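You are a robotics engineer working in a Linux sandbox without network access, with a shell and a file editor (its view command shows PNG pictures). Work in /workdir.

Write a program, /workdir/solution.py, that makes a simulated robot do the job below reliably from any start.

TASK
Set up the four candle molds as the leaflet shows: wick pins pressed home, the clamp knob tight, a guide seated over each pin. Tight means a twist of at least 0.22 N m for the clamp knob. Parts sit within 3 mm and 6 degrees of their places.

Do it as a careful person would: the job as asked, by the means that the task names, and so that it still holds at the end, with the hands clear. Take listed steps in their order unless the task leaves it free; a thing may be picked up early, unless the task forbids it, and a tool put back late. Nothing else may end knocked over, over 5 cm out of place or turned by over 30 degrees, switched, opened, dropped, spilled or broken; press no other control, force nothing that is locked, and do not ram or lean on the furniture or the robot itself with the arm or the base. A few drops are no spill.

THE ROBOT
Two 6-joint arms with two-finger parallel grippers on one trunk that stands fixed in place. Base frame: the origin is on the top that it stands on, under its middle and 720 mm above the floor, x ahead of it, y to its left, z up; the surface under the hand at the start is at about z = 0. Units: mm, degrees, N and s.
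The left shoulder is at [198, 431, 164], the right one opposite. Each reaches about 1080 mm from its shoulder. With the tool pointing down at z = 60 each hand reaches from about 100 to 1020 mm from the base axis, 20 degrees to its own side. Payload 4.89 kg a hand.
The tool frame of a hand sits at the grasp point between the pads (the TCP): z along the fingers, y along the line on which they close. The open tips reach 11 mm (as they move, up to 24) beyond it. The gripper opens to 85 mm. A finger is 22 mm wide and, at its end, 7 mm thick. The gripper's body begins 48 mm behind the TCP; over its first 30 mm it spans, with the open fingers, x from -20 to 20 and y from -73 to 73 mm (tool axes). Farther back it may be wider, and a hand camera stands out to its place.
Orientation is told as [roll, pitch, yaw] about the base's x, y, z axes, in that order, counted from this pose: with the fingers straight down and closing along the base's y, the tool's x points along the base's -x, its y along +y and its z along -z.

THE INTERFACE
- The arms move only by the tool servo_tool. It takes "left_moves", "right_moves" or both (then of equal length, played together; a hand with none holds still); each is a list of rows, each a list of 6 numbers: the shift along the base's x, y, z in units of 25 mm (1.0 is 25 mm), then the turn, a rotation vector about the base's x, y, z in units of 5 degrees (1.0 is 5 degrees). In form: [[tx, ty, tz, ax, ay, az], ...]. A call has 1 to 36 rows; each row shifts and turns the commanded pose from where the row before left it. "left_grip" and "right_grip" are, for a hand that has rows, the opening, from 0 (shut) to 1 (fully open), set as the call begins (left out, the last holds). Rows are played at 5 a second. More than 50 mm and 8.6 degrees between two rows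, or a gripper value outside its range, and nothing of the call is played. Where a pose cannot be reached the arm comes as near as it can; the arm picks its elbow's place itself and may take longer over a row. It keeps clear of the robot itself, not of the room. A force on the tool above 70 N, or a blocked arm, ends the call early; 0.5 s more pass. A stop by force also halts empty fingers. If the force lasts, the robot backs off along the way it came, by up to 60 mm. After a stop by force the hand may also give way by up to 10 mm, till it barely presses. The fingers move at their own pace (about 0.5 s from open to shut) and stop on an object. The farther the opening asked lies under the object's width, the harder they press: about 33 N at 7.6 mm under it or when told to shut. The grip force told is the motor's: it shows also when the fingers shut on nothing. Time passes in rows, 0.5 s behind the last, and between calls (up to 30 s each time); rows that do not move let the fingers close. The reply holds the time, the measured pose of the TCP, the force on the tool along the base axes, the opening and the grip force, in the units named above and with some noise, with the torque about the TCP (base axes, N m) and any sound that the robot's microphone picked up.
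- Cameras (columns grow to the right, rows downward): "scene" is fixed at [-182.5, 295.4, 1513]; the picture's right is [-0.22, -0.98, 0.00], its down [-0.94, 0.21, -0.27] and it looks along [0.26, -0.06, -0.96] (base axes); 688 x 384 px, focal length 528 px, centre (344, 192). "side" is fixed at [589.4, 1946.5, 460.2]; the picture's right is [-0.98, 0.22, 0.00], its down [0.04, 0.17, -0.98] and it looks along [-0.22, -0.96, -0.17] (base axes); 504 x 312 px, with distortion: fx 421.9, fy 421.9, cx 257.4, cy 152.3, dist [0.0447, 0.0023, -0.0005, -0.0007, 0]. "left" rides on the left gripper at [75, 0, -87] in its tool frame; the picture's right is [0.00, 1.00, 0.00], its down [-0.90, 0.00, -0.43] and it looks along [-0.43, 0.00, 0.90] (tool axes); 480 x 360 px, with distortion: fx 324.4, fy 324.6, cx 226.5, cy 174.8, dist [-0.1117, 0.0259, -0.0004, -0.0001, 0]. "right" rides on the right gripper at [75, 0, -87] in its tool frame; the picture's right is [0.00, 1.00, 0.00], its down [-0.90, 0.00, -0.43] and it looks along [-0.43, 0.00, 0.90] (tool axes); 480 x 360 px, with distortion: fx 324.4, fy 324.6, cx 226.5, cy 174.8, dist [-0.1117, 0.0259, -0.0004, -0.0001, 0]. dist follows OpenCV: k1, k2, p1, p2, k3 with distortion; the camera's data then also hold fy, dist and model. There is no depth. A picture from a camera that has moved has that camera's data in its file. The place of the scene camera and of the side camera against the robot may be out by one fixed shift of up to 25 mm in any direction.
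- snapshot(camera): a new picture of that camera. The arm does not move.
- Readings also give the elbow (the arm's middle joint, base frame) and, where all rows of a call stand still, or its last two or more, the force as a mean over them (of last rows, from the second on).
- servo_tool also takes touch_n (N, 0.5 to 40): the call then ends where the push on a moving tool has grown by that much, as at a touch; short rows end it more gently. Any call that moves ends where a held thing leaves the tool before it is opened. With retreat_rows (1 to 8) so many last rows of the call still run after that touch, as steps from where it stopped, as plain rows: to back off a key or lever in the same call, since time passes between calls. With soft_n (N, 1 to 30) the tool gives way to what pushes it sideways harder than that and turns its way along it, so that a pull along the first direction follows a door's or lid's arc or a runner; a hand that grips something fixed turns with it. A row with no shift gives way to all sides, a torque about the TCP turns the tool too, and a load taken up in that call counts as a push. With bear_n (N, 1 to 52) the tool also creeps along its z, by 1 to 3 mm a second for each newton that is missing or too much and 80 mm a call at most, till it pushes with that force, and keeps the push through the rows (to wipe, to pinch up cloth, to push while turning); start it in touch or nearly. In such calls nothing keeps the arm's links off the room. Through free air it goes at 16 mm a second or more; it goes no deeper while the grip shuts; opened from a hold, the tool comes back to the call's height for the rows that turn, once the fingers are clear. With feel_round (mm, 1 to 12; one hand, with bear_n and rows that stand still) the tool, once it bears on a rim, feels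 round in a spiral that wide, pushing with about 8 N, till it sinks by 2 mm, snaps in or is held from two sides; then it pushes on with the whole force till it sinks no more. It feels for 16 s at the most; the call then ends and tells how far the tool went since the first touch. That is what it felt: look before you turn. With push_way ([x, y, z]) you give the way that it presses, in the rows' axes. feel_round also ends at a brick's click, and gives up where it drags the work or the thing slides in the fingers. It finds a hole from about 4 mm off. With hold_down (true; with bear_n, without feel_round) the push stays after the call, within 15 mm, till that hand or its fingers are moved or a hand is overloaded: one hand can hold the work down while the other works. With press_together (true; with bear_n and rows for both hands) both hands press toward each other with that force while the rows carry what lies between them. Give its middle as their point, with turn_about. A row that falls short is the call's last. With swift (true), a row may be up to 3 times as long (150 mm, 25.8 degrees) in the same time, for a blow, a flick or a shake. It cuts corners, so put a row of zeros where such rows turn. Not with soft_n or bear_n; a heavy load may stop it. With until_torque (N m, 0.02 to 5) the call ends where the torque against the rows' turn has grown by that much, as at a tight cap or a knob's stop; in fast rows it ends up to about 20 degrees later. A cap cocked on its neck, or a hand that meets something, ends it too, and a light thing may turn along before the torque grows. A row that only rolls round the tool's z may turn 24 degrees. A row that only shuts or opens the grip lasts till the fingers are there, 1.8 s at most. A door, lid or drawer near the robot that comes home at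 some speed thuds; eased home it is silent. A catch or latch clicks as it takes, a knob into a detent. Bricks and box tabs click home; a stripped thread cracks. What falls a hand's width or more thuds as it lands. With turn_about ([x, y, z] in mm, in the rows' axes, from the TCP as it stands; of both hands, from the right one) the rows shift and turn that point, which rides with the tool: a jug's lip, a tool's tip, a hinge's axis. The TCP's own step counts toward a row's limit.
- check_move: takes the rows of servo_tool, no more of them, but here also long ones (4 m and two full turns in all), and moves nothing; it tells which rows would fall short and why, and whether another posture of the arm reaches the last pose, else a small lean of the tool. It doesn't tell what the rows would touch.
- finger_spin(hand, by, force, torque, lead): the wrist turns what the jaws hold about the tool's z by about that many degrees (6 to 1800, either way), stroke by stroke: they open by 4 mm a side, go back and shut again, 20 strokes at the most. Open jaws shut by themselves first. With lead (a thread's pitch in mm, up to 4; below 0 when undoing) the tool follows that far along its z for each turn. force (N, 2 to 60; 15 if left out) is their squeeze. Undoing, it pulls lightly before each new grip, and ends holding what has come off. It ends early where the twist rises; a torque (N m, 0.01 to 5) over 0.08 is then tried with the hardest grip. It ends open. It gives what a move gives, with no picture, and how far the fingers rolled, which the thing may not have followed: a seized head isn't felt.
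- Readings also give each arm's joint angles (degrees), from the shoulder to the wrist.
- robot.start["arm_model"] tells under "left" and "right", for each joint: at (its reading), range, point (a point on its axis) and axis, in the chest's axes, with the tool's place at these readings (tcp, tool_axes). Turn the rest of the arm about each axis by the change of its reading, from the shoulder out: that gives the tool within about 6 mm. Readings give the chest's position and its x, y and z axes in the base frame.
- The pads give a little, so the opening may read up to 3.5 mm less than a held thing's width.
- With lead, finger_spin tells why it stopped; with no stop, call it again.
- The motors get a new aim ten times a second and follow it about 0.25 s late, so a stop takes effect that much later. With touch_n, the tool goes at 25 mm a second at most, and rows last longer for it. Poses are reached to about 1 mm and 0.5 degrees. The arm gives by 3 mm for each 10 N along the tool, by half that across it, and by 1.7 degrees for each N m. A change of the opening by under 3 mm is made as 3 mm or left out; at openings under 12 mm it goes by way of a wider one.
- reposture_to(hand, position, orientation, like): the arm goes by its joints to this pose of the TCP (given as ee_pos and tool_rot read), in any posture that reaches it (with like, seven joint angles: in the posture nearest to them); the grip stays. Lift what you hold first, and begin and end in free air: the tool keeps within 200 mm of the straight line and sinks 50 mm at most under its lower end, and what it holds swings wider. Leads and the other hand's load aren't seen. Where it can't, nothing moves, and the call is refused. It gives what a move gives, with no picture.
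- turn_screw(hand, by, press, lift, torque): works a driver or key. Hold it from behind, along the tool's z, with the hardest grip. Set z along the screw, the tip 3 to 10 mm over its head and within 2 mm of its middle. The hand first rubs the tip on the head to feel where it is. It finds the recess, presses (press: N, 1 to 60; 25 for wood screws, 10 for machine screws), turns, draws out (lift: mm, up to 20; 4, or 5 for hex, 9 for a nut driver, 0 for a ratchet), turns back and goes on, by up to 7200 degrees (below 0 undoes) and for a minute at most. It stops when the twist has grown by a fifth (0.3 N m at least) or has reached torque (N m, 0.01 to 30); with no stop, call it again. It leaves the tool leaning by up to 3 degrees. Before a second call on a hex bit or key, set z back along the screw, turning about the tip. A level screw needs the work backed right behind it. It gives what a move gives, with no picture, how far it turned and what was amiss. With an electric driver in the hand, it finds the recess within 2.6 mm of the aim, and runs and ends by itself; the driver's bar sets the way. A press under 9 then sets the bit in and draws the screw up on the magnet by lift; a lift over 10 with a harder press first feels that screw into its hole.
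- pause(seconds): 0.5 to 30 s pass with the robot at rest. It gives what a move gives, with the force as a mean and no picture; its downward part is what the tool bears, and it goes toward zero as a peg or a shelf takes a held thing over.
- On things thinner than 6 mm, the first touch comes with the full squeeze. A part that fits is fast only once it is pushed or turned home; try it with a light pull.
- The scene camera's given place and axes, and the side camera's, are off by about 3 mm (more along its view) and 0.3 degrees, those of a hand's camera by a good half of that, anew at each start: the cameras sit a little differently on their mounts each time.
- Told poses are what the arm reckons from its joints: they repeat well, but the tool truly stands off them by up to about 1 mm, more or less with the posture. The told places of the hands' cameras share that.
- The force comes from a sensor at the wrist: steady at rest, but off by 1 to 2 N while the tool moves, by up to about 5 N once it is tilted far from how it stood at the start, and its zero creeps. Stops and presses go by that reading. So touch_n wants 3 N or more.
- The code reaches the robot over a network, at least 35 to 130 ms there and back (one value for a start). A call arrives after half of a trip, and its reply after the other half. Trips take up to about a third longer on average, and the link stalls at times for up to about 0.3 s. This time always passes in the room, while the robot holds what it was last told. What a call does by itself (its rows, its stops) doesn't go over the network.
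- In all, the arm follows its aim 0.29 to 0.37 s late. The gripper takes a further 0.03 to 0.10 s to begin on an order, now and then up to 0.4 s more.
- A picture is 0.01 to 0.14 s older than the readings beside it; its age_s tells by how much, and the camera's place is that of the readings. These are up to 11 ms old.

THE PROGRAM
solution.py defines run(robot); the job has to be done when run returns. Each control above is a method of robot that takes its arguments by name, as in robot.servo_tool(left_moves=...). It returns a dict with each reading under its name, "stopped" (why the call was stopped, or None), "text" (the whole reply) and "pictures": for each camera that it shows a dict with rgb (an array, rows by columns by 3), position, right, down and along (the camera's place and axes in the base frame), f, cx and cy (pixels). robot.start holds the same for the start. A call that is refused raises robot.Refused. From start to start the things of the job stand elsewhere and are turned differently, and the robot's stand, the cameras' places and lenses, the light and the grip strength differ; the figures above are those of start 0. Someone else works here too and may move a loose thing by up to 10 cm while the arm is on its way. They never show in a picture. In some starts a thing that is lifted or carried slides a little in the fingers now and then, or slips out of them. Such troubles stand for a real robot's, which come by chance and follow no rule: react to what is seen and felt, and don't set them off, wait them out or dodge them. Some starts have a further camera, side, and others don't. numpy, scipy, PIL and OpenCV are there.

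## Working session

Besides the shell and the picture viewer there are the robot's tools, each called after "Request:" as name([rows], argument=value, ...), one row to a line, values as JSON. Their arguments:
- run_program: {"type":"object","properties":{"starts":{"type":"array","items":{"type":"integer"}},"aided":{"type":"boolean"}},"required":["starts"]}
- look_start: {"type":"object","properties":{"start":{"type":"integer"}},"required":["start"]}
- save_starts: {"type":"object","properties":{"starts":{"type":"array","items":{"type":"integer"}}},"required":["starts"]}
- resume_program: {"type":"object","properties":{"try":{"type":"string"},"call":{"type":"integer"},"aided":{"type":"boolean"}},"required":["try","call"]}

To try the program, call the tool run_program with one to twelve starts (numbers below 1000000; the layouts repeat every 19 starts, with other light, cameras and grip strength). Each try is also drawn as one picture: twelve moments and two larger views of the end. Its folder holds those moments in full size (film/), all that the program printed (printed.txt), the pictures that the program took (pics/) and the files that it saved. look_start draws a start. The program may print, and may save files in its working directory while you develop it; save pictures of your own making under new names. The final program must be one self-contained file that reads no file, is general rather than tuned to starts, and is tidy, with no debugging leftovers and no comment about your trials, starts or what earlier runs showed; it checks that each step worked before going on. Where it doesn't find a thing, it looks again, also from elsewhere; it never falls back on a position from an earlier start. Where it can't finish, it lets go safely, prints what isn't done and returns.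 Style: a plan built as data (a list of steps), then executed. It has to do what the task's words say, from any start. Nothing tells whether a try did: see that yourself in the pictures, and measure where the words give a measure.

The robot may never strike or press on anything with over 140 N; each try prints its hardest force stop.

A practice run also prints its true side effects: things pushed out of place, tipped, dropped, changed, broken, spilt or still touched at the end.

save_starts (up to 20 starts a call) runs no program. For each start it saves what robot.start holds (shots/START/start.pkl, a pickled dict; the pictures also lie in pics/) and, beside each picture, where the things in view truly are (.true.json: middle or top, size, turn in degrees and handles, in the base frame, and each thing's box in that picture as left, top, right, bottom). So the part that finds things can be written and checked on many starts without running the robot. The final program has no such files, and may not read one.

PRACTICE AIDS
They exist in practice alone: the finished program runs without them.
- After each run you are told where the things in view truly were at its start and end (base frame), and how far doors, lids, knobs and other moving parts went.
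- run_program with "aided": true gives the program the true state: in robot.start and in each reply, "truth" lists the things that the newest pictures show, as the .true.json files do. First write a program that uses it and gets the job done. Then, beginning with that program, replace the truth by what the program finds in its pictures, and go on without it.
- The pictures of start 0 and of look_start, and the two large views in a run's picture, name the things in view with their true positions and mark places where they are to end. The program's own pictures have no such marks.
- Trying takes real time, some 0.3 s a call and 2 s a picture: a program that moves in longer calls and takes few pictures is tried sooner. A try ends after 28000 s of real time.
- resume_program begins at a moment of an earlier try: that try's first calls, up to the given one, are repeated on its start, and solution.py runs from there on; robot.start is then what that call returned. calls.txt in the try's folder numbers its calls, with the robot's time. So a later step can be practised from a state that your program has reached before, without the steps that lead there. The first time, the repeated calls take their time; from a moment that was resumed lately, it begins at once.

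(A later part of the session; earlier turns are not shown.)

```bash
cd /workdir; cat src/60_bench.py src/65_search.py
```

```text
# ---------------------------------------------------------------------------
# The bench: what is known of it, and the two arms' travel over it.
# ---------------------------------------------------------------------------

# Postures (heading, reach, height) in which an arm waits while the other works.
PARKING = [(-110, 400, 460), (-70, 380, 460), (-150, 400, 460), (-40, 400, 460), (-20, 380, 480), (-5, 380, 480),
           (-10, 600, 480), (-10, 330, 600), (15, 600, 500)]
# The back of the table, where other things stand, and the wall behind it.
BACK = [block(np.eye(4), (640, 900), (-2000, 2000), (0, 135)), block(np.eye(4), (790, 900), (-2000, 2000), (0, 1500))]
# The wall beyond the table's right end, and the window in it.
SIDE = [block(np.eye(4), (-900, 900), (-2000, -90), (0, 1500)), block(np.eye(4), (-900, -60), (-2000, -48), (0, 1500))]
FOOT, MAST_FOOT = Solid(drum(78, 0, 135)), Solid(drum(50, 0, 70))
BALL = np.r_[circle(0.7, -0.7, corners=8), circle(1, 0, corners=8), circle(0.7, 0.7, corners=8), [UP, -UP]]


class Bench:
    def __init__(self, robot):
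        self.robot = robot
        self.arms = [Arm(robot, "left"), Arm(robot, "right")]
        self.things = [Thing(kind) for kind in KINDS for _ in range(kind.count)]
        self.base, self.rack = self.of(base)[0], self.of(rack)[0]
        self.leaflet = None
        body = self.arms[1].body(self.arms[1].pose)[0]
        self.span = (min(-LEAST_REACH, (body[:, 1] - body[:, 3]).min() + 70), 900.0)    # of the table in y
        self.views = []                 # the pictures of the survey
        self.doubts = []                # places that have to be looked at closely
        self.shunned = []               # tool poses at which a hand has met something
        self.reviewed = False

    def other(self, arm):
        return self.arms[arm is self.arms[0]]

    def of(self, kind, *states):
        return [thing for thing in self.things if thing.kind is kind and (thing.state in states or not states)]

    def lost(self):
        return [thing for thing in self.things if thing.state == "lost"]

    def standing(self):
        return [thing for thing in self.things if thing.state in ("loose", "fitted")]

    def fitted(self, kind, site):
        return next((thing for thing in self.of(kind, "fitted") if thing.site == site), None)

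    def imagined(self, *members):
        """A copy of the bench on which to try things out in thought, and the copies of these arms or things."""
        twins = {thing: copy.copy(thing) for thing in self.things} | {arm: ImaginedArm(arm) for arm in self.arms}
        bench = copy.copy(self)
        bench.things, bench.arms = [twins[thing] for thing in self.things], [twins[arm] for arm in self.arms]
        bench.base, bench.rack = twins[self.base], twins[self.rack]
        for thing in bench.things:
            thing.carrier = twins.get(thing.carrier)
        for arm in bench.arms:
            arm.held = twins.get(arm.held)
        return bench, *(twins[member] for member in members)

    def without(self, *things):
        """The bench as it would be with some things gone."""
        bench, *gone = self.imagined(*things)
        bench.things = [thing for thing in bench.things if thing not in gone]
        return bench

    def shape_of(self, thing):
        """A thing's shape together with all that sits in it."""
        shape = thing.shape
        for other in self.standing():
            if other.carrier is thing:
                shape += (other.shape.hiding() if other.kind is pin else other.shape).moved(other.relative)
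        if thing is self.base:
            shape = sum((rim for site, rim in enumerate(OPEN_POCKETS) if not self.fitted(seal, site)), shape)
        return shape

    def solids(self, ignore=None):
        """What is known to stand on the table, each solid with its pose, but for one thing and what sits in it."""
        fixtures = [(FOOT, shift(*arm.kinematics.shoulder[:2])) for arm in self.arms] + [(MAST_FOOT, np.eye(4))]
        if self.leaflet is not None:
            fixtures.append((LEAFLET.solids[0], self.leaflet))
        return fixtures + [(solid, thing.pose) for thing in self.standing() for solid in thing.shape.solids
                           if ignore is None or ignore not in (thing, thing.carrier)]

    def on_table(self, points):
        x, y = points[..., 0], points[..., 1]
        return (TABLE_FRONT < x) & (x < TABLE_BACK) & (self.span[0] < y) & (y < self.span[1])

    def shuns(self, pose):
        return any(length(place_of(pose) - place_of(other)) < 20 and length(rotation_between(pose, other)) < 25
                   for other in self.shunned)

    def mishap(self, pose, what):
        """The trouble to raise where a hand has met something on its way to a pose."""
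        self.shunned.append(pose)
        self.doubts.append(place_of(pose) * (1, 1, 0))
        return Trouble(what)

    def blocks(self, ignore=()):
        if self.leaflet is None:
            leaflet = block(shift(500) @ turn(y=LEAFLET_LEAN), (0, 30), (-2000, 2000), (0, LEAFLET_LENGTH))
        else:
            leaflet = block(self.leaflet, (0, 30), (-LEAFLET_HALF - 2, LEAFLET_HALF + 2), (0, LEAFLET_LENGTH))
        return (BACK + [replace(item, pose=shift(y=self.span[0]) @ item.pose) for item in SIDE] + [leaflet]
                + [item for thing in self.standing() if thing not in ignore for item in thing.kind.blocks(thing.pose)])

    def space(self, arm, opening=None, ignore=(), other_at=None):
        """The room for an arm; unless the other's pose is given, that one is taken to make way."""
        other = self.other(arm)
        return Space(arm, self.blocks(ignore), other.column() if other_at is None else other.body(other_at),
                     arm.opening if opening is None else opening, arm.load())

    def parkings(self, arm):
        """The poses in which this arm can wait clear of the room."""
        space = self.space(arm)
        poses = arm.kinematics.poses(np.array([(*posture, 0, 0, posture[0] / 3) for posture in PARKING], float))
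        return (pose for pose in poses if space.room(pose) >= 0)

    def go(self, arm, pose, opening=None, then=()):
        """Brings the hand to a pose; the other arm first makes way for that and for the poses to follow."""
        other = self.other(arm)
        alone = self.space(arm, opening)
        if alone.room(pose, near=True) < 0 or alone.way(arm.aim, pose) is None:
            raise NoWay(f"the {arm.name} hand has no room where it is to go")
        for attempt in range(2):
            for parked in itertools.chain([other.aim], self.parkings(other)):
                space = self.space(arm, opening, other_at=parked)
                if Space(arm, [], space.other, space.opening, space.load).room([pose, *then], near=True) < 0:
                    continue
                legs = space.way(arm.aim, pose)
                aside = [] if parked is other.aim else legs and self.space(other, other_at=arm.aim).way(other.aim, parked)
                if legs and aside is not None:
                    if aside:
                        other.follow(aside)
                    return self.arrive(arm, legs, opening, then)
            if attempt == 0:
                self.park(arm)
        raise NoWay(f"the {arm.name} arm finds no clear way")

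    def arrive(self, arm, legs, opening, then):
        """Runs along legs; where work is to follow, the last one down among the parts is felt along."""
        above, pose = legs[-1](np.array([0.0, 1.0]))
        guarded = len(then) > 0 and above[2, 3] > pose[2, 3] + 15
        arm.follow(legs[:-1] if guarded else legs, opening)
        if guarded and arm.play(along(legs[-1], 5, 4)[1:], touch_n=10):
            arm.follow([straight(arm.aim, above)])
            raise self.mishap(then[0], f"the {arm.name} hand met something on its way down")
        arm.settle(pose)

    def can_go(self, arm, pose, then=(), opening=None):
        bench, arm = self.imagined(arm)
        try:
            bench.go(arm, pose, opening, then)
        except NoWay:
            return False
        return True

    def park(self, arm):
        space = self.space(arm, other_at=self.other(arm).aim)
        legs = next(filter(None, (space.way(arm.aim, pose) for pose in self.parkings(arm))), None)
        if legs:
            arm.follow(legs)

    def look(self, arm):
        """A picture from the hand's camera, without the robot."""
        reply = self.robot.snapshot(camera=arm.name)
        LOG["truth"] = reply.get("truth")  #dev
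        picture = reply["pictures"][arm.name]
        if arm.tint is None:
            arm.tint = table_tint(picture)
        view, other = View(picture, arm.tint, arm.mount), self.other(arm)
        links = arm.kinematics.links(arm.kinematics.postures(arm.pose), checked=False)
        spheres = np.r_[links["column"][0], links["upper arm"][0], other.body(other.pose)[0]]
        spheres = spheres[(spheres[:, 2] > 130) & (spheres[:, 3] > 14) & (view.local(spheres[:, :3])[:, 2] > 0)]
        view.blind = (view.silhouette([apply(arm.pose, body) for body in finger_bodies(arm.opening)], 4)
                      | view.silhouette([sphere[:3] + sphere[3] * BALL for sphere in spheres])
                      | view.silhouette([item.corners for item in MAST[1:]]))
        view.arm = arm
        keep(self, arm, view, picture)  #dev
        return view
# ---------------------------------------------------------------------------
# Looking the table over, checking on what is known, and searching for what is lost.
# ---------------------------------------------------------------------------

# Where the hands' cameras look over the table from: (arm, x, y, z, the tool's yaw, its lean).
VIEWPOINTS = [(0, 400, 400, 520, 0, 25), (0, 330, 620, 420, 35, 45), (0, 300, 170, 480, 0, 42),
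              (1, 400, -400, 520, 0, 25), (1, 300, -170, 480, 0, 42), (1, 300, 0, 470, 0, -12),
              (1, 230, -60, 450, -90, 10), (1, 420, -150, 420, 45, 45), (1, 300, -330, 480, -90, -10),
              (1, 330, -330, 480, -55, -5), (0, 230, 60, 450, 90, 10), (0, 420, 150, 420, -45, 45),
              (0, 290, 470, 480, 90, 0), (0, 300, 300, 470, 0, -12), (1, 300, -300, 470, 0, -12)]
FIRST_ROUND = 6     # so many of them are always taken
# Where they look at one place from: (the camera's distance, its height, the tool's lean).
RINGS, OVERHEAD = [(175, 245, -10), (150, 380, 4)], (-50, 430, 25)
CAMERA_IN_TOOL = (75.0, 0.0, -87.0)


def seeing_from(x, y, z, yaw, lean):
    """The tool's pose that has its camera at this place."""
    return tool_at(x, y, z, yaw, lean) @ shift(*np.negative(CAMERA_IN_TOOL))


def nearest_arms(bench, place):
    return sorted(bench.arms, key=lambda arm: length((arm.kinematics.shoulder - place)[:2]))


def unladen(view):
    """A view without what its own hand holds."""
    arm = view.arm
    return view.without(arm.held.kind.shape.mask(arm.pose @ arm.grip, view, 5)) if arm.held else view


def look_from(bench, arm, pose):
    """A picture taken with the hand at a pose; None if it can't get there."""
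    opening = arm.opening if arm.held else FULL_OPENING
    if bench.space(arm, opening).room(pose) < 0:
        return None
    try:
        bench.go(arm, pose)
    except NoWay:
        return None
    if arm.opening < opening - 3:
        arm.stay(3, opening)
    return unladen(bench.look(arm))


def look_round(bench, place, rings, most):
    """Pictures of a place from different sides."""
    views, yaws = [], []
    arms = sorted(nearest_arms(bench, place), key=lambda arm: arm.held is not None)
    for (distance, height, lean), arm in itertools.product(rings, arms):
        poses = {yaw: seeing_from(*apply(shift(*place) @ turn(z=yaw), (-distance, 0, height)), yaw, lean)
                 for yaw in range(0, 360, 30)}
        while poses and len(views) < most:
            yaw = min(poses, key=lambda yaw: twist_cost(arm, poses[yaw]))
            pose = poses.pop(yaw)
            if all(abs(wrap(yaw - other)) > 75 for other in yaws) and (view := look_from(bench, arm, pose)):
                views.append(view)
                yaws.append(yaw)
    return views


def twist_cost(arm, pose):
    """Grows as the wrist has to turn far, or near to its stops."""
    now, then = arm.kinematics.postures(np.array([arm.pose, pose]))[:, 5]
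    return np.nan_to_num(abs(then - now) / 30 + max(0.0, abs(then) - 140) / 3, nan=100.0)


def take_stock(bench):
    """Works out from the survey's pictures where the parts rest."""
    for thing in bench.things:
        thing.put("lost", None)
    for kind in KINDS:
        views = bench.views
        covers = [(LEAFLET, bench.leaflet), (BASE, bench.base.pose)]
        for shape, pose in [cover for cover in covers if cover[1] is not None]:
            views = [view.without(shape.mask(pose, view)) for view in views]
        poses = [pose for pose in sightings(kind, views, ((TABLE_FRONT - 30, TABLE_BACK), bench.span))
                 if is_free(bench, kind, pose)]
        for thing, pose in zip(bench.of(kind), poses):
            thing.put("loose", pose)
    stock_rack(bench)


def is_free(bench, kind, pose):
    """Whether a part at this pose is on the table, and not under the leaflet."""
    middle = kind.middle(pose)
    x, y, _ = (-np.inf, 0, 0) if bench.leaflet is None else apply(inverse(bench.leaflet), middle)
    return bench.on_table(middle) and (x < -6 or abs(y) > LEAFLET_HALF + 20)


def stock_rack(bench):
    for thing, slot in zip(bench.of(pin), RACK_SLOTS):
        if thing.pose is None and bench.rack.state == "loose":
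            thing.put("loose", bench.rack.pose @ slot, bench.rack)


def is_surveyed(bench):
    return bench.leaflet is not None and len(bench.views) >= FIRST_ROUND


def survey(bench):
    """Looks over the table from one place after another until the leaflet and all the parts are seen."""
    for index, *camera in VIEWPOINTS:
        view = look_from(bench, bench.arms[index], seeing_from(*camera))
        if view is None:
            continue
        bench.views.append(view)
        end = min((end for view in bench.views for end in table_ends(view)), key=abs, default=None)
        if end is not None:
            bench.span = sorted((end, end - np.sign(end) * 2 * TABLE_HALF))
        leaflet, ends = leaflet_pose(bench.views)
        if ends == 2 or len(bench.views) >= FIRST_ROUND:
            bench.leaflet = leaflet
        if is_surveyed(bench):
            take_stock(bench)
        log("  looked", view.arm.name, len(bench.views), "lost:", [thing.kind.name for thing in bench.lost()] * is_surveyed(bench), bench.span, ends)  #dev
        if not bench.lost():
            return


def is_calibrated(bench, index):
    return bench.arms[index].calibrated


def calibrate(bench, index):
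    """Learns how a hand's camera sits on its mount by looking at the base from all round."""
    arm, (x, y, _) = bench.arms[index], place_of(bench.base.pose)
    poses = [tool_at(x, y, height, yaw) for yaw, height in zip(range(-180, 180, 72), (320, 175, 175, 320, 175))]
    poses.sort(key=lambda pose: arm.kinematics.postures(pose)[0, 5])
    views = list(filter(None, (look_from(bench, arm, pose) for pose in poses)))
    if len(views) < 3:
        raise Trouble(f"the {arm.name} camera can't be brought round the base")
    fit = fit_shape(bench.shape_of(bench.base), bench.base.pose, views, (10, 10, 0, 0, 0, 5), (12, 8, 4, 2, 2),
                    mount_slack=(3, 3, 3, 0.3, 0.3, 0.3))
    log("  mount", arm.name, len(views), desc(fit.mount), desc(fit.pose), round(fit.match, 2))  #dev
    if not fit.good(0.7):
        raise loss(bench.base)
    arm.mount, arm.calibrated = arm.mount @ fit.mount, True
    bench.base.put("loose", fit.pose)
    for view in bench.views:
        if view.arm is arm:
            view.pose = view.pose @ fit.mount
    for thing in bench.standing():
        if thing.carrier is None and thing is not bench.base:
            fit = refit(thing.kind, thing.shape, thing.pose, bench.views, 4.0)
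            if fit.good(0.5):
                thing.put("loose", fit.pose)


def loss(thing):
    """The trouble to raise where a thing is not at its place."""
    thing.put("lost", thing.pose)
    return Trouble(f"the {thing.kind.name} is not where it should be")


def sight(bench, thing, view, slack):
    """Whether a picture agrees with a thing's pose within some slack; a loose thing's pose is corrected."""
    fit = refit(thing.kind, bench.shape_of(thing), thing.pose, [view.among(bench.solids(thing))], slack)
    log("  sight", thing.kind.name, desc(inverse(thing.pose) @ fit.pose), round(fit.match, 2), round(fit.seen, 2))  #dev
    if fit.seen < 0.1:
        return True
    if fit.match < (0.55 if tilt_of(thing.pose) < 3 and thing is not bench.base else 0.45):
        return False
    if thing.state == "fitted":
        return (misfit(fit.pose, thing.pose, thing.kind.period) < (3, 3, 5, 5)).all()
    thing.put("loose", fit.pose)
    return True


def is_exposed(bench, thing):
    """Whether a thing shows on its own, and could have been moved on its own."""
    if thing.state == "loose":
        return thing.carrier is None
    covers = {seal: bench.fitted(pin, thing.site), tube: bench.fitted(plate, None), plate: bench.fitted(knob, None)}
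    return thing.kind is not pin and not covers.get(thing.kind)


def locate(bench, kind, views, place):
    """The pose of a part of this kind that the pictures show near a place and that is not known yet, or None."""
    region = [(centre - 200, centre + 200) for centre in place[:2]]
    if not kind.holds:
        poses = sightings(kind, views, region)
        if kind is base and bench.fitted(plate, None):
            rise = bench.fitted(plate, None).relative[2, 3]
            poses += [shift(z=-rise) @ pose for pose in sightings(plate, views, region, rise)]
        return next(iter(poses), None)
    views = [view.among(bench.solids()) for view in views]
    images = [strays(view, kind, plain_ground(bench, view, kind)) for view in views]
    guesses = sightings(kind, views, region)[:kind.count] + backed_poses(kind, views, images, place)
    over = shift(*kind.shape.middle) @ turn(x=180) @ shift(*-kind.shape.middle)
    guesses += [pose @ over for pose in guesses[:5] if kind is not pin]
    guesses += [shift(z=rise) @ seat @ flip for seat in free_seats(bench, kind).values()
                for rise in (0, FITTINGS[kind].entry - FITTINGS[kind].seat) for flip in (np.eye(4), over)
                if apart(seat, shift(*place)) < 150]
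    fits = [fit_freely(kind, pose, views) for pose in guesses]
    fits = filter(None, (pin_fit(fit, views, images) for fit in fits)) if kind is pin else fits
    fits = list(fits)  #dev
    for fit in sorted(fits, key=lambda fit: fit.points * (0.4 - fit.match))[:3]: log("   fit", kind.name, desc(fit.pose), round(tilt_of(fit.pose)), round(fit.match, 2), round(fit.seen, 2), fit.points, is_possible(kind, fit.pose, bench.standing()))  #dev
    fits = [fit for fit in fits if fit.good(0.55, 0.25) and is_possible(kind, fit.pose, bench.standing())
            and is_free(bench, kind, fit.pose)]
    return settled(kind, max(fits, key=lambda fit: fit.points * (fit.match - 0.4)).pose) if fits else None


def plain_ground(bench, view, kind):
    """Where a picture shows the level tops on which a part may lie, off their edges, which look like pins."""
    margins = {0.0: 17 if kind is pin else 9, 18.0: 7}
    margins |= {thing.pose[2, 3] + 5: 7 for thing in bench.of(plate, "fitted")}
    margins |= {thing.pose[2, 3] + 23: 7 for thing in bench.of(seal, "fitted") if kind is pin}
    heights = np.where(bench.on_table(view.surface), view.surface[..., 2], np.inf)
    return sum(cv2.erode(np.uint8(abs(heights - level) < 0.5), np.ones((margin, margin), np.uint8))
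               for level, margin in margins.items())


def free_seats(bench, kind):
    sites = FITTINGS[kind].sites if kind.holds and has_base(bench) else ()
    return {site: seat_of(bench, kind, site) for site in sites if not bench.fitted(kind, site)}


def lodge(bench, thing, pose):
    """Notes where a thing was found; one that lies on its seat counts as fitted."""
    kind = thing.kind
    if not kind.holds and thing.pose is not None:
        pose = aligned(pose, thing.pose, kind.period)
    if kind is pin and tilt_of(pose) > 90:
        pose = pose @ END_OVER_END
    log("  found", kind.name, desc(pose), round(tilt_of(pose)), truth_near(kind, pose))  #dev
    thing.put("loose", pose)
    thing.fast = False
    stock_rack(bench)
    for slot in RACK_SLOTS if kind is pin and bench.rack.state == "loose" else ():
        if (misfit(pose, bench.rack.pose @ slot, 0) < (4, 30, 6, 1)).all():
            thing.put("loose", bench.rack.pose @ slot, bench.rack)
    for site, seat in free_seats(bench, kind).items():
        if (misfit(pose, seat, kind.period) < FITTINGS[kind].leeway).all():
            thing.put("fitted", pose if kind is knob else aligned(seat, pose, kind.period), bench.base, site)


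def examine(bench, place):
    """Looks at a place from all round: checks on the things known near it, and locates lost ones."""
    log("  examine", place.round())  #dev
    among_pins = bench.of(pin, "fitted") and length((place - bench.base.middle)[:2]) < 100
    views = look_round(bench, np.r_[place[:2], 70 if among_pins else 25], RINGS, 4)
    if not views:
        return
    for thing in bench.standing():
        if length((thing.middle - place)[:2]) < 180 and is_exposed(bench, thing):
            showing = [view for view in views if share_in_view(thing.shape, thing.pose, view) > 0.8]
            if len(showing) > 1 and not any(sight(bench, thing, view, 4.0) for view in showing):
                print(loss(thing))
    for kind in KINDS:
        for thing in bench.of(kind, "lost"):
            pose = locate(bench, kind, views, place)
            if pose is None:
                break
            lodge(bench, thing, pose)


def clues(bench):
    """Places at which lost things may be: where they were last, then where pictures from above show something."""
    last = [thing.middle for thing in bench.lost() if thing.pose is not None]
    yield from last
    centre = last[0] if last else np.zeros(3)
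    sweep = sorted(VIEWPOINTS, key=lambda viewpoint: length(viewpoint[1:3] - centre[:2]))
    for view in filter(None, itertools.chain(
            (view for place in last for view in look_round(bench, place * (1, 1, 0), [OVERHEAD], 2)),
            (look_from(bench, bench.arms[index], seeing_from(*camera)) for index, *camera in sweep))):
        for kind in KINDS:
            if bench.of(kind, "lost"):
                view = view.among(bench.solids())
                image = strays(view, kind, plain_ground(bench, view, kind))
                for place in sorted(stray_places(view, image, kind), key=lambda place: length(place - centre))[:3]:
                    if bench.of(kind, "lost"):
                        yield place


def has_base(bench):
    return bench.base.state != "lost"


def all_found(bench):
    return not bench.lost() and not bench.doubts


def search(bench):
    """Examines one place after another until nothing is lost."""
    examined = []
    while bench.doubts:
        examined.append(bench.doubts.pop())
        examine(bench, examined[-1])
    for place in clues(bench) if bench.lost() else ():
        if all(length((place - other)[:2]) > 50 for other in examined):
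            examined.append(place)
            examine(bench, place)
        if not bench.lost():
            return
    if bench.lost():
        raise Trouble("not found: " + ", ".join(thing.kind.name for thing in bench.lost()))
```

```bash
cd /workdir; cat src/70_handling.py src/75_room.py
```

```text
# ---------------------------------------------------------------------------
# Choosing how to take a part and where to put it; taking it and putting it down.
# ---------------------------------------------------------------------------

TOUCH = 6.0                 # N
WIDE, NARROW = 24.0, 11.0   # by how much the open fingers exceed a part's width
MOST_SLANT = 73.0


def step_back(kind, hold, grip):
    """The move along the tool that brings the tips well clear of a part that sits so in the fingers."""
    return shift(z=apply(grip, kind.shape.corners)[:, 2].min() - tip_depth(hold.width) - 28)


@dataclass
class Choice:
    arm: Arm
    thing: Thing
    hold: Hold
    grasp: np.ndarray       # the tool's pose in the part's frame
    up: np.ndarray          # the part's own direction that is to point up when it is put down
    opening: float

    @property
    def pose(self):
        return self.thing.pose @ self.grasp

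    @property
    def hover(self):
        return self.pose @ step_back(self.thing.kind, self.hold, inverse(self.grasp))

    def room(self, bench):
        """The room that the hand has to spare as it closes, and on its way in."""
        closed = bench.space(self.arm, self.hold.width, [self.thing]).room(self.pose, near=True)
        if closed < 0:
            return closed
        way_in = along(straight(self.hover, self.pose), 15, 5)
        return bench.space(self.arm, self.opening, [self.thing]).room(way_in, near=True)


def slants(grasps, ups):
    """How awkward grasps are while these directions point up; one with the camera underneath counts for more."""
    camera, closing, fingers = np.degrees(np.arcsin(np.einsum("nij,ni->jn", grasps[:, :3, :3], ups).clip(-1, 1)))
    return (90 + fingers) * np.where(camera < -8, 1.3, 1.0) + abs(closing)


def raised(kind, hold, grasp, ups):
    """The grasp with the tips kept above the part's underside, whichever of these directions points up."""
    for up in ups:
        lack = (kind.shape.corners @ up).min() + 2 - (apply(grasp, hold.tips) @ up).min()
        way = up - grasp[:3, 1] * (up @ grasp[:3, 1])
        grasp = shift(*max(lack, 0.0) * way / (way @ up)) @ grasp
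    return grasp


def grips(thing, holds, tilt):
    """Groups of (hold, grasp, up) by which a part can be taken as it lies and be put down at a tilt; those with
    the steepest tool first."""
    groups, now = collections.defaultdict(list), thing.pose[2, :3]
    for index, hold in enumerate(holds):
        if hold.swivels and max(tilt, tilt_of(thing.pose)) > 25:
            continue
        backs = -hold.grasps[:, :3, 2]
        sides = backs * (1, 1, 0) / (length(backs[:, :2])[:, None] + 1e-9)
        ups = np.sin(np.radians(tilt)) * sides + np.cos(np.radians(tilt)) * UP
        ups = np.outer(np.sign(backs[:, 2]), UP) if thing.kind is pin and tilt == 0 else ups
        ups[length(ups) < 0.99] = np.nan
        if thing.kind is pin and tilt_of(thing.pose) > 60:      # too thin for any but level fingers
            ups[abs(hold.grasps[:, :3, 1] @ now) > 0.1] = np.nan
        worst = np.maximum(slants(hold.grasps, np.tile(now, (len(ups), 1))), slants(hold.grasps, ups))
        for slant, grasp, up in zip(*(values[worst < MOST_SLANT] for values in (worst, hold.grasps, ups))):
            groups[round(slant / 10), index].append((grasp, up))
    for (_, index), group in sorted(groups.items()):
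        hold = holds[index]
        clear = [(raised(thing.kind, hold, grasp, (now, up)), grasp, up) for grasp, up in group]
        yield [(hold, new, up) for new, old, up in clear if length(place_of(new) - place_of(old)) < 12.5]


def choices(bench, arm, thing, holds, tilt):
    """Ways for this arm to take a part with room for the hand, the best few of each group."""
    for group in grips(thing, holds, tilt):
        ranked = []
        for hold, grasp, up in group:
            for extra in () if bench.shuns(thing.pose @ grasp) else (WIDE, NARROW):
                choice = Choice(arm, thing, hold, grasp, up, min(FULL_OPENING, hold.width + extra))
                room = choice.room(bench)
                if room >= 0:
                    ranked.append((twist_cost(arm, choice.pose) - min(room, 12) - extra, choice))
                    break
        yield from (choice for _, choice in sorted(ranked, key=lambda entry: entry[0])[:3])


def seize(arm, choice):
    """Notes that the fingers hold the part, which they have brought to their middle."""
    thing = choice.thing
    arm.held, arm.hold, arm.grip, arm.snapped = thing, choice.hold, inverse(arm.pose) @ thing.pose, False
    arm.grip[1, 3] = inverse(choice.grasp)[1, 3]
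    up = choice.up
    if thing.kind is pin and up[2] < 0:
        arm.grip, up = arm.grip @ END_OVER_END, UP
    if thing.kind is pin and choice.hold is not pin.holds[0]:
        up = -arm.grip[2, :3] * (1, 1, 0) / length(arm.grip[2, :2])
    arm.attitude, arm.source = thing.kind.resting(up), arm.pose
    thing.put("held", thing.pose)


def lift(arm, choice):
    """Raises the part between the fingers out of whatever it sits in."""
    rise = 45 if choice.thing.carrier else 20
    seize(arm, choice)
    arm.follow([straight(arm.aim, shift(z=rise) @ arm.aim)])


def grasps(bench, thing, holds, most, tilt=0):
    """The ways to take a part that an arm can get to and away from, each with the bench and the arm as they would
    then be."""
    for arm in nearest_arms(bench, thing.middle):
        for choice in itertools.islice(choices(bench, arm, thing, holds, tilt), most):
            laden, hand, part = bench.imagined(arm, thing)
            try:
                laden.go(hand, choice.hover, choice.opening, [choice.pose])
            except NoWay:
                continue
            hand.play([choice.pose], choice.hold.width)
            lift(hand, replace(choice, thing=part))
            if laden.space(hand, other_at=laden.other(hand).aim).open_exits(hand.aim, 1):
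                yield choice, laden, hand


def placing(bench, arm, seat, rise, period, facing=None, attitude=np.eye(4)):
    """A tool pose that puts the held part on a seat, turned by any multiple of a period, and that the arm can
    come down to from rise above it; if possible, with the tool's yaw near facing. None if there is none."""
    ranked, tool = [], attitude @ inverse(arm.grip)
    for angle in range(0, 360, period or 15):
        if not period and facing is not None:
            angle += facing - yaw_of(seat @ tool @ TOOL_DOWN)
        pose = seat @ turn(z=angle) @ tool
        if np.isfinite(arm.kinematics.postures(pose)).all() and not bench.shuns(pose):
            aside = 0 if facing is None else abs(wrap(yaw_of(pose @ TOOL_DOWN) - facing))
            ranked.append((twist_cost(arm, pose) + aside / 8, pose))
    space = bench.space(arm, arm.hold.width + NARROW + 2)
    clear = (pose for _, pose in sorted(ranked, key=lambda entry: entry[0])
             if space.room(along(straight(shift(z=2) @ pose, shift(z=rise) @ pose), 15, 5), near=True) >= 0
             and can_leave(bench, arm, pose))
    return next((pose for pose in itertools.islice(clear, 3) if bench.can_go(arm, shift(z=rise) @ pose, [pose])), None)


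def laying(bench, arm, spot):
    """A tool pose that puts the held part down on a spot of the table, or None."""
    return placing(bench, arm, spot, 25, 0, attitude=arm.attitude)


def can_leave(bench, arm, pose):
    """Whether the hand could get away after letting go at a pose."""
    after, hand = bench.imagined(arm)
    hand.play([pose])
    thing = hand.held
    let_go(hand, "loose", pose @ hand.grip)
    return (after.space(hand, ignore=[thing]).passable(straight(shift(z=2) @ pose, hand.aim), near=True)
            and bool(after.space(hand).open_exits(hand.aim, 1)))


def free_spots(bench, thing):
    """Places on the table with room for a hand all round the part, those on its way to the base first."""
    blocks = bench.blocks([thing]) + MAST
    radius = length(thing.kind.spheres(np.eye(4))[:, :2]).max()
    spots = [shift(x, y) for x in range(150, 540, 15) for y in range(-480, 490, 15)]
    taken = [thing.pose, *bench.shunned]
    for spot in sorted(spots, key=lambda spot: apart(spot, thing.pose) + 0.5 * apart(spot, bench.base.pose)):
        if (min(apart(spot, shift(*arm.kinematics.shoulder)) for arm in bench.arms) > 290
                and apart(spot, bench.base.pose) > 165 + radius and min(apart(spot, other) for other in taken) > 70
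                and gap_to_blocks(beads(place_of(spot), place_of(spot) + 100 * UP, radius, 5), blocks) > 32):
            taken.append(spot)
            yield spot


def close_on(bench, choice):
    """Closes the fingers on a part, looking at it from above and again when they are round it."""
    arm, thing, hold = choice.arm, choice.thing, choice.hold
    seen = thing.carrier or thing
    log("take", thing.kind.name, arm.name, desc(choice.pose @ TOOL_DOWN), thing.kind.holds.index(hold), choice.opening, choice.up.round(1), arm.reply["clock"])  #dev
    bench.go(arm, choice.hover, choice.opening, [choice.pose])
    if not sight(bench, seen, bench.look(arm), 8.0):
        raise loss(seen)
    if apart(arm.aim, choice.hover) > 25 or choice.room(bench) < -1.5:
        raise Trouble(f"the {thing.kind.name} has to be taken another way")
    arm.settle(choice.hover)
    try:
        if arm.feel_to(choice.pose, TOUCH):
            raise bench.mishap(choice.pose, f"the fingers met something beside the {thing.kind.name}")
        arm.settle(choice.pose)
        if not sight(bench, seen, bench.look(arm), 2.5):
            raise loss(seen)
        arm.settle(choice.pose)
        if thing.kind is pin and tilt_of(thing.pose) > 60:
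            arm.feel_to(shift(z=-6) @ arm.aim, 4.0, 1.0)
        arm.stay(3, hold.squeeze)
        log("  closed", arm.opening, arm.reply[arm.name + "_finger_force"], arm.force, desc(arm.pose @ TOOL_DOWN))  #dev
        if not max(hold.squeeze + 1.0, hold.width - 8.0) < arm.opening < hold.width + 2.5:
            raise loss(thing)
    except Trouble:
        arm.stay(3, choice.opening)
        arm.follow([straight(arm.aim, choice.hover)])
        raise


def take(bench, choice):
    close_on(bench, choice)
    lift(choice.arm, choice)


def check_grip(arm, view):
    """Corrects, from a picture, how the part sits in the fingers: a little aside, or else slid down."""
    kind = arm.held.kind
    if kind is pin:
        return
    shape, pose = kind.shapes[0], arm.pose @ arm.grip
    if kind is seal:
        shape = shape.moved(inverse(arm.grip) @ np.diag([1, min(1, (arm.opening + 1.5) / 54), 1, 1]) @ arm.grip)
    pads = arm.pose @ shift(z=tip_depth(arm.opening) - arm.hold.depth)
    twist = 2.0 * (kind.period > 0)
    firm = fit_shape(shape, pose, [view], (2, 1, 0, 0, 0, twist), (4, 2, 2), pads)
    slid = [fit_shape(shape, shift(z=-drop) @ pose, [view], (0.3, 1, 5, 0, 0, twist), (10, 6, 3, 2, 2),
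                      shift(z=-drop) @ pads) for drop in (0, 7, 14, 21)]
    fit = max([firm, *slid], key=lambda fit: fit.match + 0.2 * (fit is firm))
    log("  in hand" if fit is firm else "  in hand SLID", desc(inverse(pads) @ fit.pose @ inverse(pose) @ pads), round(firm.match, 2), [round(fit.match, 2) for fit in slid], arm.opening)  #dev
    if fit.good(0.42):
        arm.grip = inverse(arm.pose) @ fit.pose


def let_go(arm, state, pose, carrier=None, site=None):
    """Opens the fingers and draws the hand back."""
    thing, arm.held = arm.held, None
    thing.put(state, pose, carrier, site)
    arm.stay(3, arm.hold.width + NARROW + 2)
    arm.follow([straight(arm.aim, arm.aim @ step_back(thing.kind, arm.hold, arm.grip))])


def set_aside(bench, arm, spots=()):
    """Puts the held part on one of these spots, or else on any free one, or else back where it was.

    Unless it then stands on the table, it has to be found again.
    """
    spots = itertools.chain(spots, itertools.islice(free_spots(bench, arm.held), 15))
    goal = next((goal for goal in (laying(bench, arm, spot) for spot in spots) if goal is not None), None)
    if goal is None:
        goal = arm.source
        bench.shunned.append(goal)
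    log("set aside", desc(goal @ arm.grip), desc(goal @ TOOL_DOWN))  #dev
    bench.go(arm, shift(z=25) @ goal, then=[goal])
    arm.feel_to(shift(z=-5) @ goal, 4.0, 2.0)
    pose = arm.pose @ arm.grip
    log("  put at", desc(pose))  #dev
    if tilt_of(pose) < 5 and abs(pose[2, 3]) < 4 and arm.held.kind is not pin:
        let_go(arm, "loose", shift(*place_of(pose)[:2]) @ turn(z=yaw_of(pose)))
    else:
        let_go(arm, "lost", pose)


def removal(bench, thing, helps=lambda after, moved: True, righting=True):
    """A way to take a part and a spot to put it on, such that the bench would then be one that helps.

    Righting, a part on its side is stood up, and one that is upside down is laid on its side.
    """
    tilt = (0, thing.kind.on_side, 180)[max(0, round(tilt_of(thing.pose) / 90) - righting)]
    spots, refusals = list(itertools.islice(free_spots(bench, thing), 12)), collections.Counter()
    for choice, laden, hand in grasps(bench, thing, thing.kind.holds, 12, tilt):
        for index, spot in enumerate(spots):
            goal = laying(laden, hand, spot) if refusals[hand.name, index] < 3 else None
            refusals[hand.name, index] += 1
            if goal is not None:
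                after, moved = bench.imagined(thing)
                moved.put("loose", settled(thing.kind, goal @ hand.grip))
                if helps(after, moved):
                    return choice, spot
                refusals.update({(arm.name, index): 3 for arm in bench.arms})
    return None


def carry_out(bench, choice, spot=None):
    """Takes a part and, if a spot is given, puts it there."""
    take(bench, choice)
    if spot is not None:
        set_aside(bench, choice.arm, [spot])


@dataclass
class Errand:
    """Getting a part of a kind to a seat, to which it comes down from rise above.

    Each of its plans gives the first move toward that, as a choice and a spot, or None.
    """
    kind: Kind
    seat: np.ndarray
    rise: float
    facing: float = None

    def parts(self, bench):
        return sorted(bench.of(self.kind, "loose"), key=lambda thing: length((thing.middle - place_of(self.seat))[:2]))

    def goal(self, bench, arm):
        """The tool's pose on the seat, if this hand holds a part in such a way that it can get there."""
        if arm.held and arm.held.kind is self.kind and (arm.hold is self.kind.holds[0] or self.kind is pin):
            return placing(bench, arm, self.seat, self.rise, self.kind.period, self.facing)
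        return None

    def direct(self, bench, things=None):
        """Takes a part such that it can go straight to the seat; only a pin may be held at a slant for that."""
        things = things or self.parts(bench)
        options = [(thing, self.kind.holds[:1], 3) for thing in things if tilt_of(thing.pose) < 3]
        options += [(thing, self.kind.holds[1:], 12) for thing in things if self.kind is pin]
        for option in sorted(options, key=lambda option: option[0].carrier is not None):
            for choice, laden, hand in grasps(bench, *option):
                if self.goal(laden, hand) is not None:
                    return choice, None
        return None

    def relayed(self, bench, things=None):
        """Stands a part where it can be taken directly, or lays one that is upside down on its side."""
        def helps(after, moved):
            return tilt_of(moved.pose) > 45 or self.direct(after, [moved])

        things = [] if self.kind is pin else things or self.parts(bench)
        return next(filter(None, (removal(bench, thing, helps) for thing in things)), None)

    def shifted(self, bench):
        """Moves a fallen part, as it lies, to where one of those two will do."""
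        def helps(after, moved):
            return self.direct(after, [moved]) or self.relayed(after, [moved])

        fallen = [thing for thing in self.parts(bench) if tilt_of(thing.pose) > 45]
        return next(filter(None, (removal(bench, thing, helps, righting=False) for thing in fallen)), None)

    def next_move(self, bench):
        return self.direct(bench) or self.relayed(bench) or self.shifted(bench)

    def cleared(self, bench):
        """Moves one of the other things that are in the way."""
        def nearness(other):
            return min([apart(other.pose, self.seat) - 80]
                       + [length(other.middle - thing.middle) for thing in self.parts(bench)])

        others = sorted((thing for thing in bench.standing() if is_portable(thing) and thing.kind is not self.kind),
                        key=nearness)[:6]
        if not self.next_move(bench.without(*others)):
            return None
        for other in others[::-1]:
            fewer = [thing for thing in others if thing is not other]
            if fewer and self.next_move(bench.without(*fewer)):
                others = fewer
        moves = (removal(bench, other, lambda after, _: len(others) > 1 or self.next_move(after), righting=False)
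                 for other in others)
        return next(filter(None, moves), None)


def is_portable(thing):
    return thing.state == "loose" and thing.carrier is None and bool(thing.kind.holds)


def fetch(bench, errand):
    """Gets a part into a hand that can put it on the seat; returns that arm and the tool's pose there."""
    for _ in range(8):
        for arm in bench.arms:
            goal = errand.goal(bench, arm)
            if goal is not None:
                return arm, goal
            if arm.held:
                set_aside(bench, arm)
        if bench.lost():
            search(bench)
        move = errand.next_move(bench) or errand.cleared(bench)
        if move is None:
            break
        carry_out(bench, *move)
    raise Trouble(f"no {errand.kind.name} can be brought to its place")
# ---------------------------------------------------------------------------
# Making room. A shoulder passes lower over the table than the pins will stand,
# so a base that lies under its sweep is first drawn out by one of its pockets.
# ---------------------------------------------------------------------------

SHOULDER_SWEEP = 222.0


def move_away(bench, thing, helps=lambda after, moved: True):
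    move = None
    for righting in (thing.kind is not pin, False) if is_portable(thing) else ():
        move = move or removal(bench, thing, helps, righting)
    if move is None:
        raise Trouble(f"the {thing.kind.name} can't be taken out of the way")
    carry_out(bench, *move)


def on_base(bench):
    """What has fallen on the base, but for pins, which go from there straight to their seats."""
    def reach(thing):
        return np.abs(apply(inverse(bench.base.pose) @ thing.pose, thing.kind.shape.corners)[:, :2]).max(1).min()

    return [thing for thing in bench.standing()
            if is_portable(thing) and thing.kind is not pin and has_base(bench) and reach(thing) < 78]


def is_base_clear(bench):
    return not on_base(bench)


def clear_base(bench):
    move_away(bench, max(on_base(bench), key=lambda thing: thing.middle[2]))


def shoulder_room(bench, pose):
    """How far the pins of a base at this pose would stand outside the shoulders' sweep."""
    return min(apart(pose @ shift(x, y), shift(*arm.kinematics.shoulder))
               for x, y in POCKETS for arm in bench.arms) - SHOULDER_SWEEP


def has_room(bench):
    return bench.base.pose is not None and (bool(bench.of(seal, "fitted")) or shoulder_room(bench, bench.base.pose) >= 0)


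def in_the_way(bench, offset):
    """The things that the base would meet if it slid by an offset."""
    spheres = np.vstack([base.spheres(shift(*share * offset) @ bench.base.pose) for share in (0.5, 1.0)])
    return [thing for thing in bench.standing()
            if thing is not bench.base and gap_to_blocks(spheres, thing.kind.blocks(thing.pose)) < 12]


def draw_base_out(bench):
    offsets = [next((offset for offset in np.outer(range(6, 130, 2), way)
                     if shoulder_room(bench, shift(*offset) @ bench.base.pose) > 8), None) for way in circle(1, 0, corners=24)]
    offset = min((offset for offset in offsets if offset is not None), key=lambda offset: length(offset) + sum(
        15 if is_portable(thing) else 200 for thing in in_the_way(bench, offset)))
    for thing in in_the_way(bench, offset):
        move_away(bench, thing, lambda after, moved: moved not in in_the_way(after, offset))
    site = max(range(len(POCKETS)), key=lambda site: bench.base.pose[:2, :2] @ POCKETS[site] @ offset[:2])
    slack = offset * 22 / length(offset)
    for arm, aside in itertools.product(nearest_arms(bench, bench.base.middle), (0, 20, -20, 40, -40)):
        hook = bench.base.pose @ tool_at(*POCKETS[site], 13.5 + tip_depth(0), 225 + 90 * site + aside)
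        end = shift(*offset + slack) @ hook
        if bench.space(arm, 0, [bench.base]).room(along(straight(hook, end), 10, 5), near=True) >= 0 \
                and bench.can_go(arm, shift(z=30) @ hook, [hook, end], 0):
            break
    else:
        raise Trouble("no hand can draw the mold base out")
    log("draw base", arm.name, offset)  #dev
    bench.go(arm, shift(z=30) @ hook, 0, [hook, end])
    met = arm.feel_to(hook, TOUCH)
    if not met:
        arm.play([*along(straight(hook, end), 3, 5)[1:], end, end, shift(*offset) @ hook])
        bench.base.put("loose", shift(*offset) @ bench.base.pose)
    arm.follow([straight(arm.aim, shift(z=130) @ arm.aim)])
    arm.stay(3, FULL_OPENING)
    if not sight(bench, bench.base, bench.look(arm), 10.0):
        raise loss(bench.base)
```

```bash
cd /workdir; cat src/80_fitting.py src/90_plan.py; cat dev/devlog.py
```

```text
# ---------------------------------------------------------------------------
# Fitting the parts. Heights are those of a part's underside over the table.
# ---------------------------------------------------------------------------

KNOB_TORQUE, THREAD_PITCH = 0.4, 1.25   # N m, mm
KNOB_TRAVEL = 4.0                       # a tight knob has gone down the stud by more than this
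HARDEST_PUSH = 40.0                     # N
SITES = tuple(range(len(POCKETS)))


def leave(bench, arm, seat, site):
    """Lets go of a part on its seat, and checks in a picture that it has stayed there."""
    thing = arm.held
    let_go(arm, "fitted", seat, bench.base, site)
    if not sight(bench, thing, bench.look(arm), 3.0):
        raise loss(thing)


def press_home(bench, arm, seat, site):
    """Pushes a pin with the palm till it has snapped in; one that is held at a slant may only be left standing."""
    thing, by_palm = arm.held, arm.hold is pin.holds[0]
    if by_palm and not arm.snapped:
        arm.feel_to(shift(z=-25) @ arm.aim, HARDEST_PUSH, 1.5)
    log("  snapped", arm.snapped, desc(inverse(seat) @ arm.pose @ arm.grip))  #dev
    thing.fast = arm.snapped or by_palm and abs((arm.pose @ arm.grip - seat)[2, 3]) < 4
    let_go(arm, "fitted", seat, bench.base, site)
    if not thing.fast:
        thing.put("lost", seat)
        search(bench)


def screw_down(bench, arm, seat, site):
    """Turns the knob till it has twice withstood the torque, and checks that it has gone down the stud."""
    thing, arm.held, tight = arm.held, None, 0
    thing.put("fitted", seat_of(bench, knob, site) @ shift(z=-7), bench.base, site)
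    for _ in range(7):
        arm.note(bench.robot.finger_spin(hand=arm.name, by=1080, force=20, torque=KNOB_TORQUE, lead=THREAD_PITCH))
        arm.aim = arm.pose
        log("  spun", arm.reply["fingers rolled"], arm.reply["strokes"], round(arm.pose[2, 3], 1), arm.reply["stopped"], arm.reply["clock"])  #dev
        tight += "torque" in (arm.reply["stopped"] or "")
        if tight == 2:
            break
    arm.follow([straight(arm.aim, shift(z=65) @ arm.aim)])
    view = bench.look(arm)
    fits = [fit_shape(KNOB, thing.pose @ turn(z=yaw), [view], (0.1, 0.1, 5, 0, 0, 10)) for yaw in (0, 20, 40)]
    fit = max(fits, key=lambda fit: fit.match)
    log("  knob", desc(inverse(bench.base.pose) @ fit.pose), fit.match)  #dev
    if not fit.good(0.5):
        raise loss(thing)
    thing.put("fitted", fit.pose, bench.base, site)
    thing.fast = tight == 2 and fit.pose[2, 3] < FITTINGS[knob].seat - KNOB_TRAVEL


@dataclass(frozen=True)
class Fitting:
    sites: tuple
    seat: float         # where it is lowered to
    entry: float        # where it meets what it has to go into or over
    approach: float     # where it is brought in and looked at
    push: float         # N
    allowance: float    # how far above its seat it may come to a stop
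    leeway: tuple       # the misfit within which one that is found there counts as being on its seat
    finish: callable


FITTINGS = {seal: Fitting(SITES, 12, 18, 36, 8, 3.5, (2.5, 2, 2.5, 1), leave),
            pin: Fitting(SITES, 16, 35, 60, 35, 2.0, (5, 22, 8, 1), press_home),
            tube: Fitting(SITES, 26, 35, 160, 8, 3.5, (2.5, 2.5, 3, 1), leave),
            plate: Fitting((None,), 91, 124, 160, 6, 3.0, (2.5, 2.5, 2, 3), leave),
            knob: Fitting((None,), 120.5, 124, 160, 6, 1.8, (2.5, 11, 6, 31), screw_down),
            guide: Fitting(SITES, 93.5, 132, 160, 6, 3.0, (2.5, 2.5, 4, 5), leave)}
SLANTED_PIN_FITTING = replace(FITTINGS[pin], push=11, allowance=14)


def seat_of(bench, kind, site):
    """A part's pose when it is home; a guide lies square to the line from the stud."""
    if site is None:
        return bench.base.pose @ shift(z=FITTINGS[kind].seat)
    return bench.base.pose @ shift(*POCKETS[site], FITTINGS[kind].seat) @ turn(z=135 + 90 * site)


def lower(arm, seat):
    """Brings the held part down onto its seat, feeling for the way in where it catches; returns whether it did."""
    def above():
        return arm.pose[2, 3] - goal[2, 3]

    kind, goal = arm.held.kind, seat @ inverse(arm.grip)
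    fitting = FITTINGS[kind] if arm.hold is kind.holds[0] else SLANTED_PIN_FITTING
    over = shift(z=fitting.entry - fitting.seat + 4) @ goal
    if arm.pose[2, 3] > over[2, 3]:
        arm.settle(shift(z=above()) @ goal)
        if not arm.feel_to(over, TOUCH):
            arm.settle(over)
    for attempt in range(4):
        touched = arm.feel_to(shift(z=-above() - 14 - 0.35 * fitting.push) @ arm.aim, fitting.push, 1.5)
        log("  lowered", round(above(), 1), touched, (place_of(arm.pose) - place_of(goal))[:2].round(1), arm.force, arm.opening)  #dev
        if not touched:
            break
        if above() < fitting.allowance:
            return True
        if attempt == 1 and kind.period:
            arm.play([arm.aim @ turn(z=angle) for angle in (0, 1, 2, 1, 0, -1, -2, -1, 0, 0)], bear_n=5)
        else:
            arm.stay(10, bear_n=max(8, 1.3 * fitting.push), feel_round=4, push_way=[0, 0, -1])
        log("  felt", round(above(), 1), (place_of(arm.pose) - place_of(goal))[:2].round(1), arm.force, arm.reply["stopped"])  #dev
        arm.aim = arm.pose
        arm.settle(shift(z=1 + 0.3 * max(0.0, arm.force[2])) @ arm.pose)
    arm.follow([straight(arm.aim, shift(z=fitting.approach - fitting.seat - above()) @ arm.aim)])
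    return False


def bring_home(bench, arm, site):
    """Lowers the held part and finishes its fitting; one that does not go home is put down to be taken anew."""
    kind = arm.held.kind
    seat = aligned(seat_of(bench, kind, site), arm.pose @ arm.grip, kind.period)
    bench.reviewed = False
    if not lower(arm, seat):
        bench.doubts.append(place_of(seat))
        if kind is not pin:
            set_aside(bench, arm)
        raise Trouble(f"the {kind.name} does not go home")
    FITTINGS[kind].finish(bench, arm, seat, site)


def is_fitted(bench, kind, site):
    return bench.fitted(kind, site) is not None


def fit_part(bench, kind, site):
    """Fetches a part and puts it on its seat, with the camera on the outer side."""
    facing = None if site is None else yaw_of(bench.base.pose) + 225 + 90 * site
    errand = Errand(kind, seat_of(bench, kind, site), FITTINGS[kind].approach - FITTINGS[kind].seat, facing)
    arm, goal = fetch(bench, errand)
    bench.go(arm, shift(z=errand.rise) @ goal, then=[goal])
    view = bench.look(arm)
    check_grip(arm, view)
    if not sight(bench, bench.base, unladen(view), 4.0):
        raise loss(bench.base)
    bring_home(bench, arm, site)


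def is_fast(bench, kind, site):
    return is_fitted(bench, kind, site) and bench.fitted(kind, site).fast


def fasten(bench, kind, site):
    """Takes hold again of a pin or the knob that stands at its place but is not home, and finishes its fitting."""
    thing = bench.fitted(kind, site)
    if kind is pin:
        thing.put("fitted", shift(z=FITTINGS[pin].entry - FITTINGS[pin].seat) @ seat_of(bench, pin, site), bench.base, site)
    for choice, *_ in grasps(bench, thing, kind.holds[:1], 3):
        close_on(bench, choice)
        seize(choice.arm, choice)
        return bring_home(bench, choice.arm, site)
    raise Trouble(f"no hand can get at the {kind.name}")


def is_reviewed(bench):
    return bench.reviewed


def review(bench):
    """Looks at the finished molds from all round."""
    examine(bench, bench.base.middle)
    bench.reviewed = True
# ---------------------------------------------------------------------------
# The plan. The first step that is not done is always the one worked on, so
# whatever is lost or undone on the way is taken up again.
# ---------------------------------------------------------------------------

@dataclass(frozen=True)
class Step:
    title: str
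    is_done: callable
    action: callable
    arguments: tuple = ()
    tries: int = 6


def fitting_steps(kind, verb, fastening=None):
    """The steps for all parts of a kind: each is put in its place and, if need be, made fast."""
    for site in FITTINGS[kind].sites:
        name = f"the {kind.name}" if site is None else f"{kind.name} {site + 1}"
        yield Step(f"{verb} {name}", is_fitted, fit_part, (kind, site))
        if fastening:
            yield Step(f"{fastening} {name}", is_fast, fasten, (kind, site), tries=3)


PLAN = [
    Step("look over the table", is_surveyed, survey, tries=2),
    Step("find the mold base", has_base, search, tries=2),
    Step("check the right camera", is_calibrated, calibrate, (1,)),
    Step("check the left camera", is_calibrated, calibrate, (0,)),
    Step("find what is lost", all_found, search, tries=2),
    Step("clear the mold base", is_base_clear, clear_base),
    Step("draw the mold base clear of the shoulders", has_room, draw_base_out, tries=3),
    *fitting_steps(seal, "seat"),
    *fitting_steps(pin, "insert", "press home"),
    *fitting_steps(tube, "stand"),
    *fitting_steps(plate, "lay on"),
    *fitting_steps(knob, "put on", "tighten"),
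    *fitting_steps(guide, "seat"),
    Step("look the molds over", is_reviewed, review, tries=2),
]


def open_steps(bench):
    return [step for step in PLAN if not step.is_done(bench, *step.arguments)]


def clear_hands(bench):
    """Puts down whatever is still held, and takes both hands away."""
    for arm in bench.arms:
        try:
            if arm.held:
                set_aside(bench, arm)
            bench.park(arm)
        except (Trouble, bench.robot.Refused) as trouble:
            print(f"The {arm.name} hand is not clear: {trouble}")


def run(robot):
    bench, failures = Bench(robot), collections.Counter()
    start_log(bench)  #dev
    while (steps := open_steps(bench)) and failures[steps[0]] < steps[0].tries:
        step = steps[0]
        log("==", step.title, clock(bench))  #dev
        try:
            step.action(bench, *step.arguments)
            if not step.is_done(bench, *step.arguments):
                raise Trouble("not done yet")
        except (Trouble, robot.Refused) as trouble:
            failures[step] += 1
            print(f"{step.title}: {trouble}")
    clear_hands(bench)
    print("Not done: " + "; ".join(step.title for step in steps) if steps else "The four molds are set up.")
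import pickle, time, sys, warnings
warnings.filterwarnings('ignore', message='Gimbal')
np.set_printoptions(suppress=True, precision=2)
LOG = dict(file=None, n=0, t0=time.time(), level=1)
def desc(p):
    r = Rotation.from_matrix(p[:3, :3]).as_euler('xyz', degrees=True)
    return '(%.1f %.1f %.1f | %.1f %.1f %.1f)' % (*p[:3, 3], *r)
def log(*a, level=1):
    if LOG['file']: print(*a, file=LOG['file'], flush=True)
    elif level <= LOG['level']: print(*a)
def clock(bench): return '%.0f real %.0f cpu %.0f' % (max(a.reply['clock'] for a in bench.arms), time.time() - LOG['t0'], time.process_time())
def start_log(bench):
    if 'offline' in vars(type(bench.robot)): return
    LOG['file'] = open('log.txt', 'w'); LOG['t0'] = time.time()
    import builtins
    globals()['print'] = lambda *a, **k: builtins.print(*a, **k) if 'file' in k else (builtins.print(*a), builtins.print('!!', *a, file=LOG['file'], flush=True))
def snap(bench):
    ix = {id(t): i for i, t in enumerate(bench.things)}
    return dict(things=[(t.kind.name, t.state, ix.get(id(t.carrier)), t.relative, t.site) for t in bench.things], leaflet=bench.leaflet, span=bench.span,
                arms=[dict(pose=a.pose, opening=a.opening, tint=a.tint, mount=a.mount, grip=a.grip, held=ix.get(id(a.held)),
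                           hold=a.hold and {k: v for k, v in a.hold.__dict__.items() if k != 'grasps'}, calibrated=a.calibrated) for a in bench.arms])
def keep(bench, arm, view, picture):
    if 'offline' in vars(type(bench.robot)): return
    LOG['n'] += 1
    pic = dict(picture); pic['rgb'] = cv2.imencode('.png', picture['rgb'])[1]
    pickle.dump(dict(picture=pic, arm=arm.name, state=snap(bench), truth=LOG.get('truth')), open('v%03d.pkl' % LOG['n'], 'wb'))
    log('  [v%03d %s]' % (LOG['n'], arm.name))
def truth_near(kind, pose):
    m = kind.middle(pose); c = [t for t in LOG.get('truth') or [] if t['name'] == kind.name]
    if not c: return ''
    t = min(c, key=lambda t: length(t['centre'] - m))
    return 'TRUE off %s tilt %s' % ((t['centre'] - m).round(0), t['tilt'])
```

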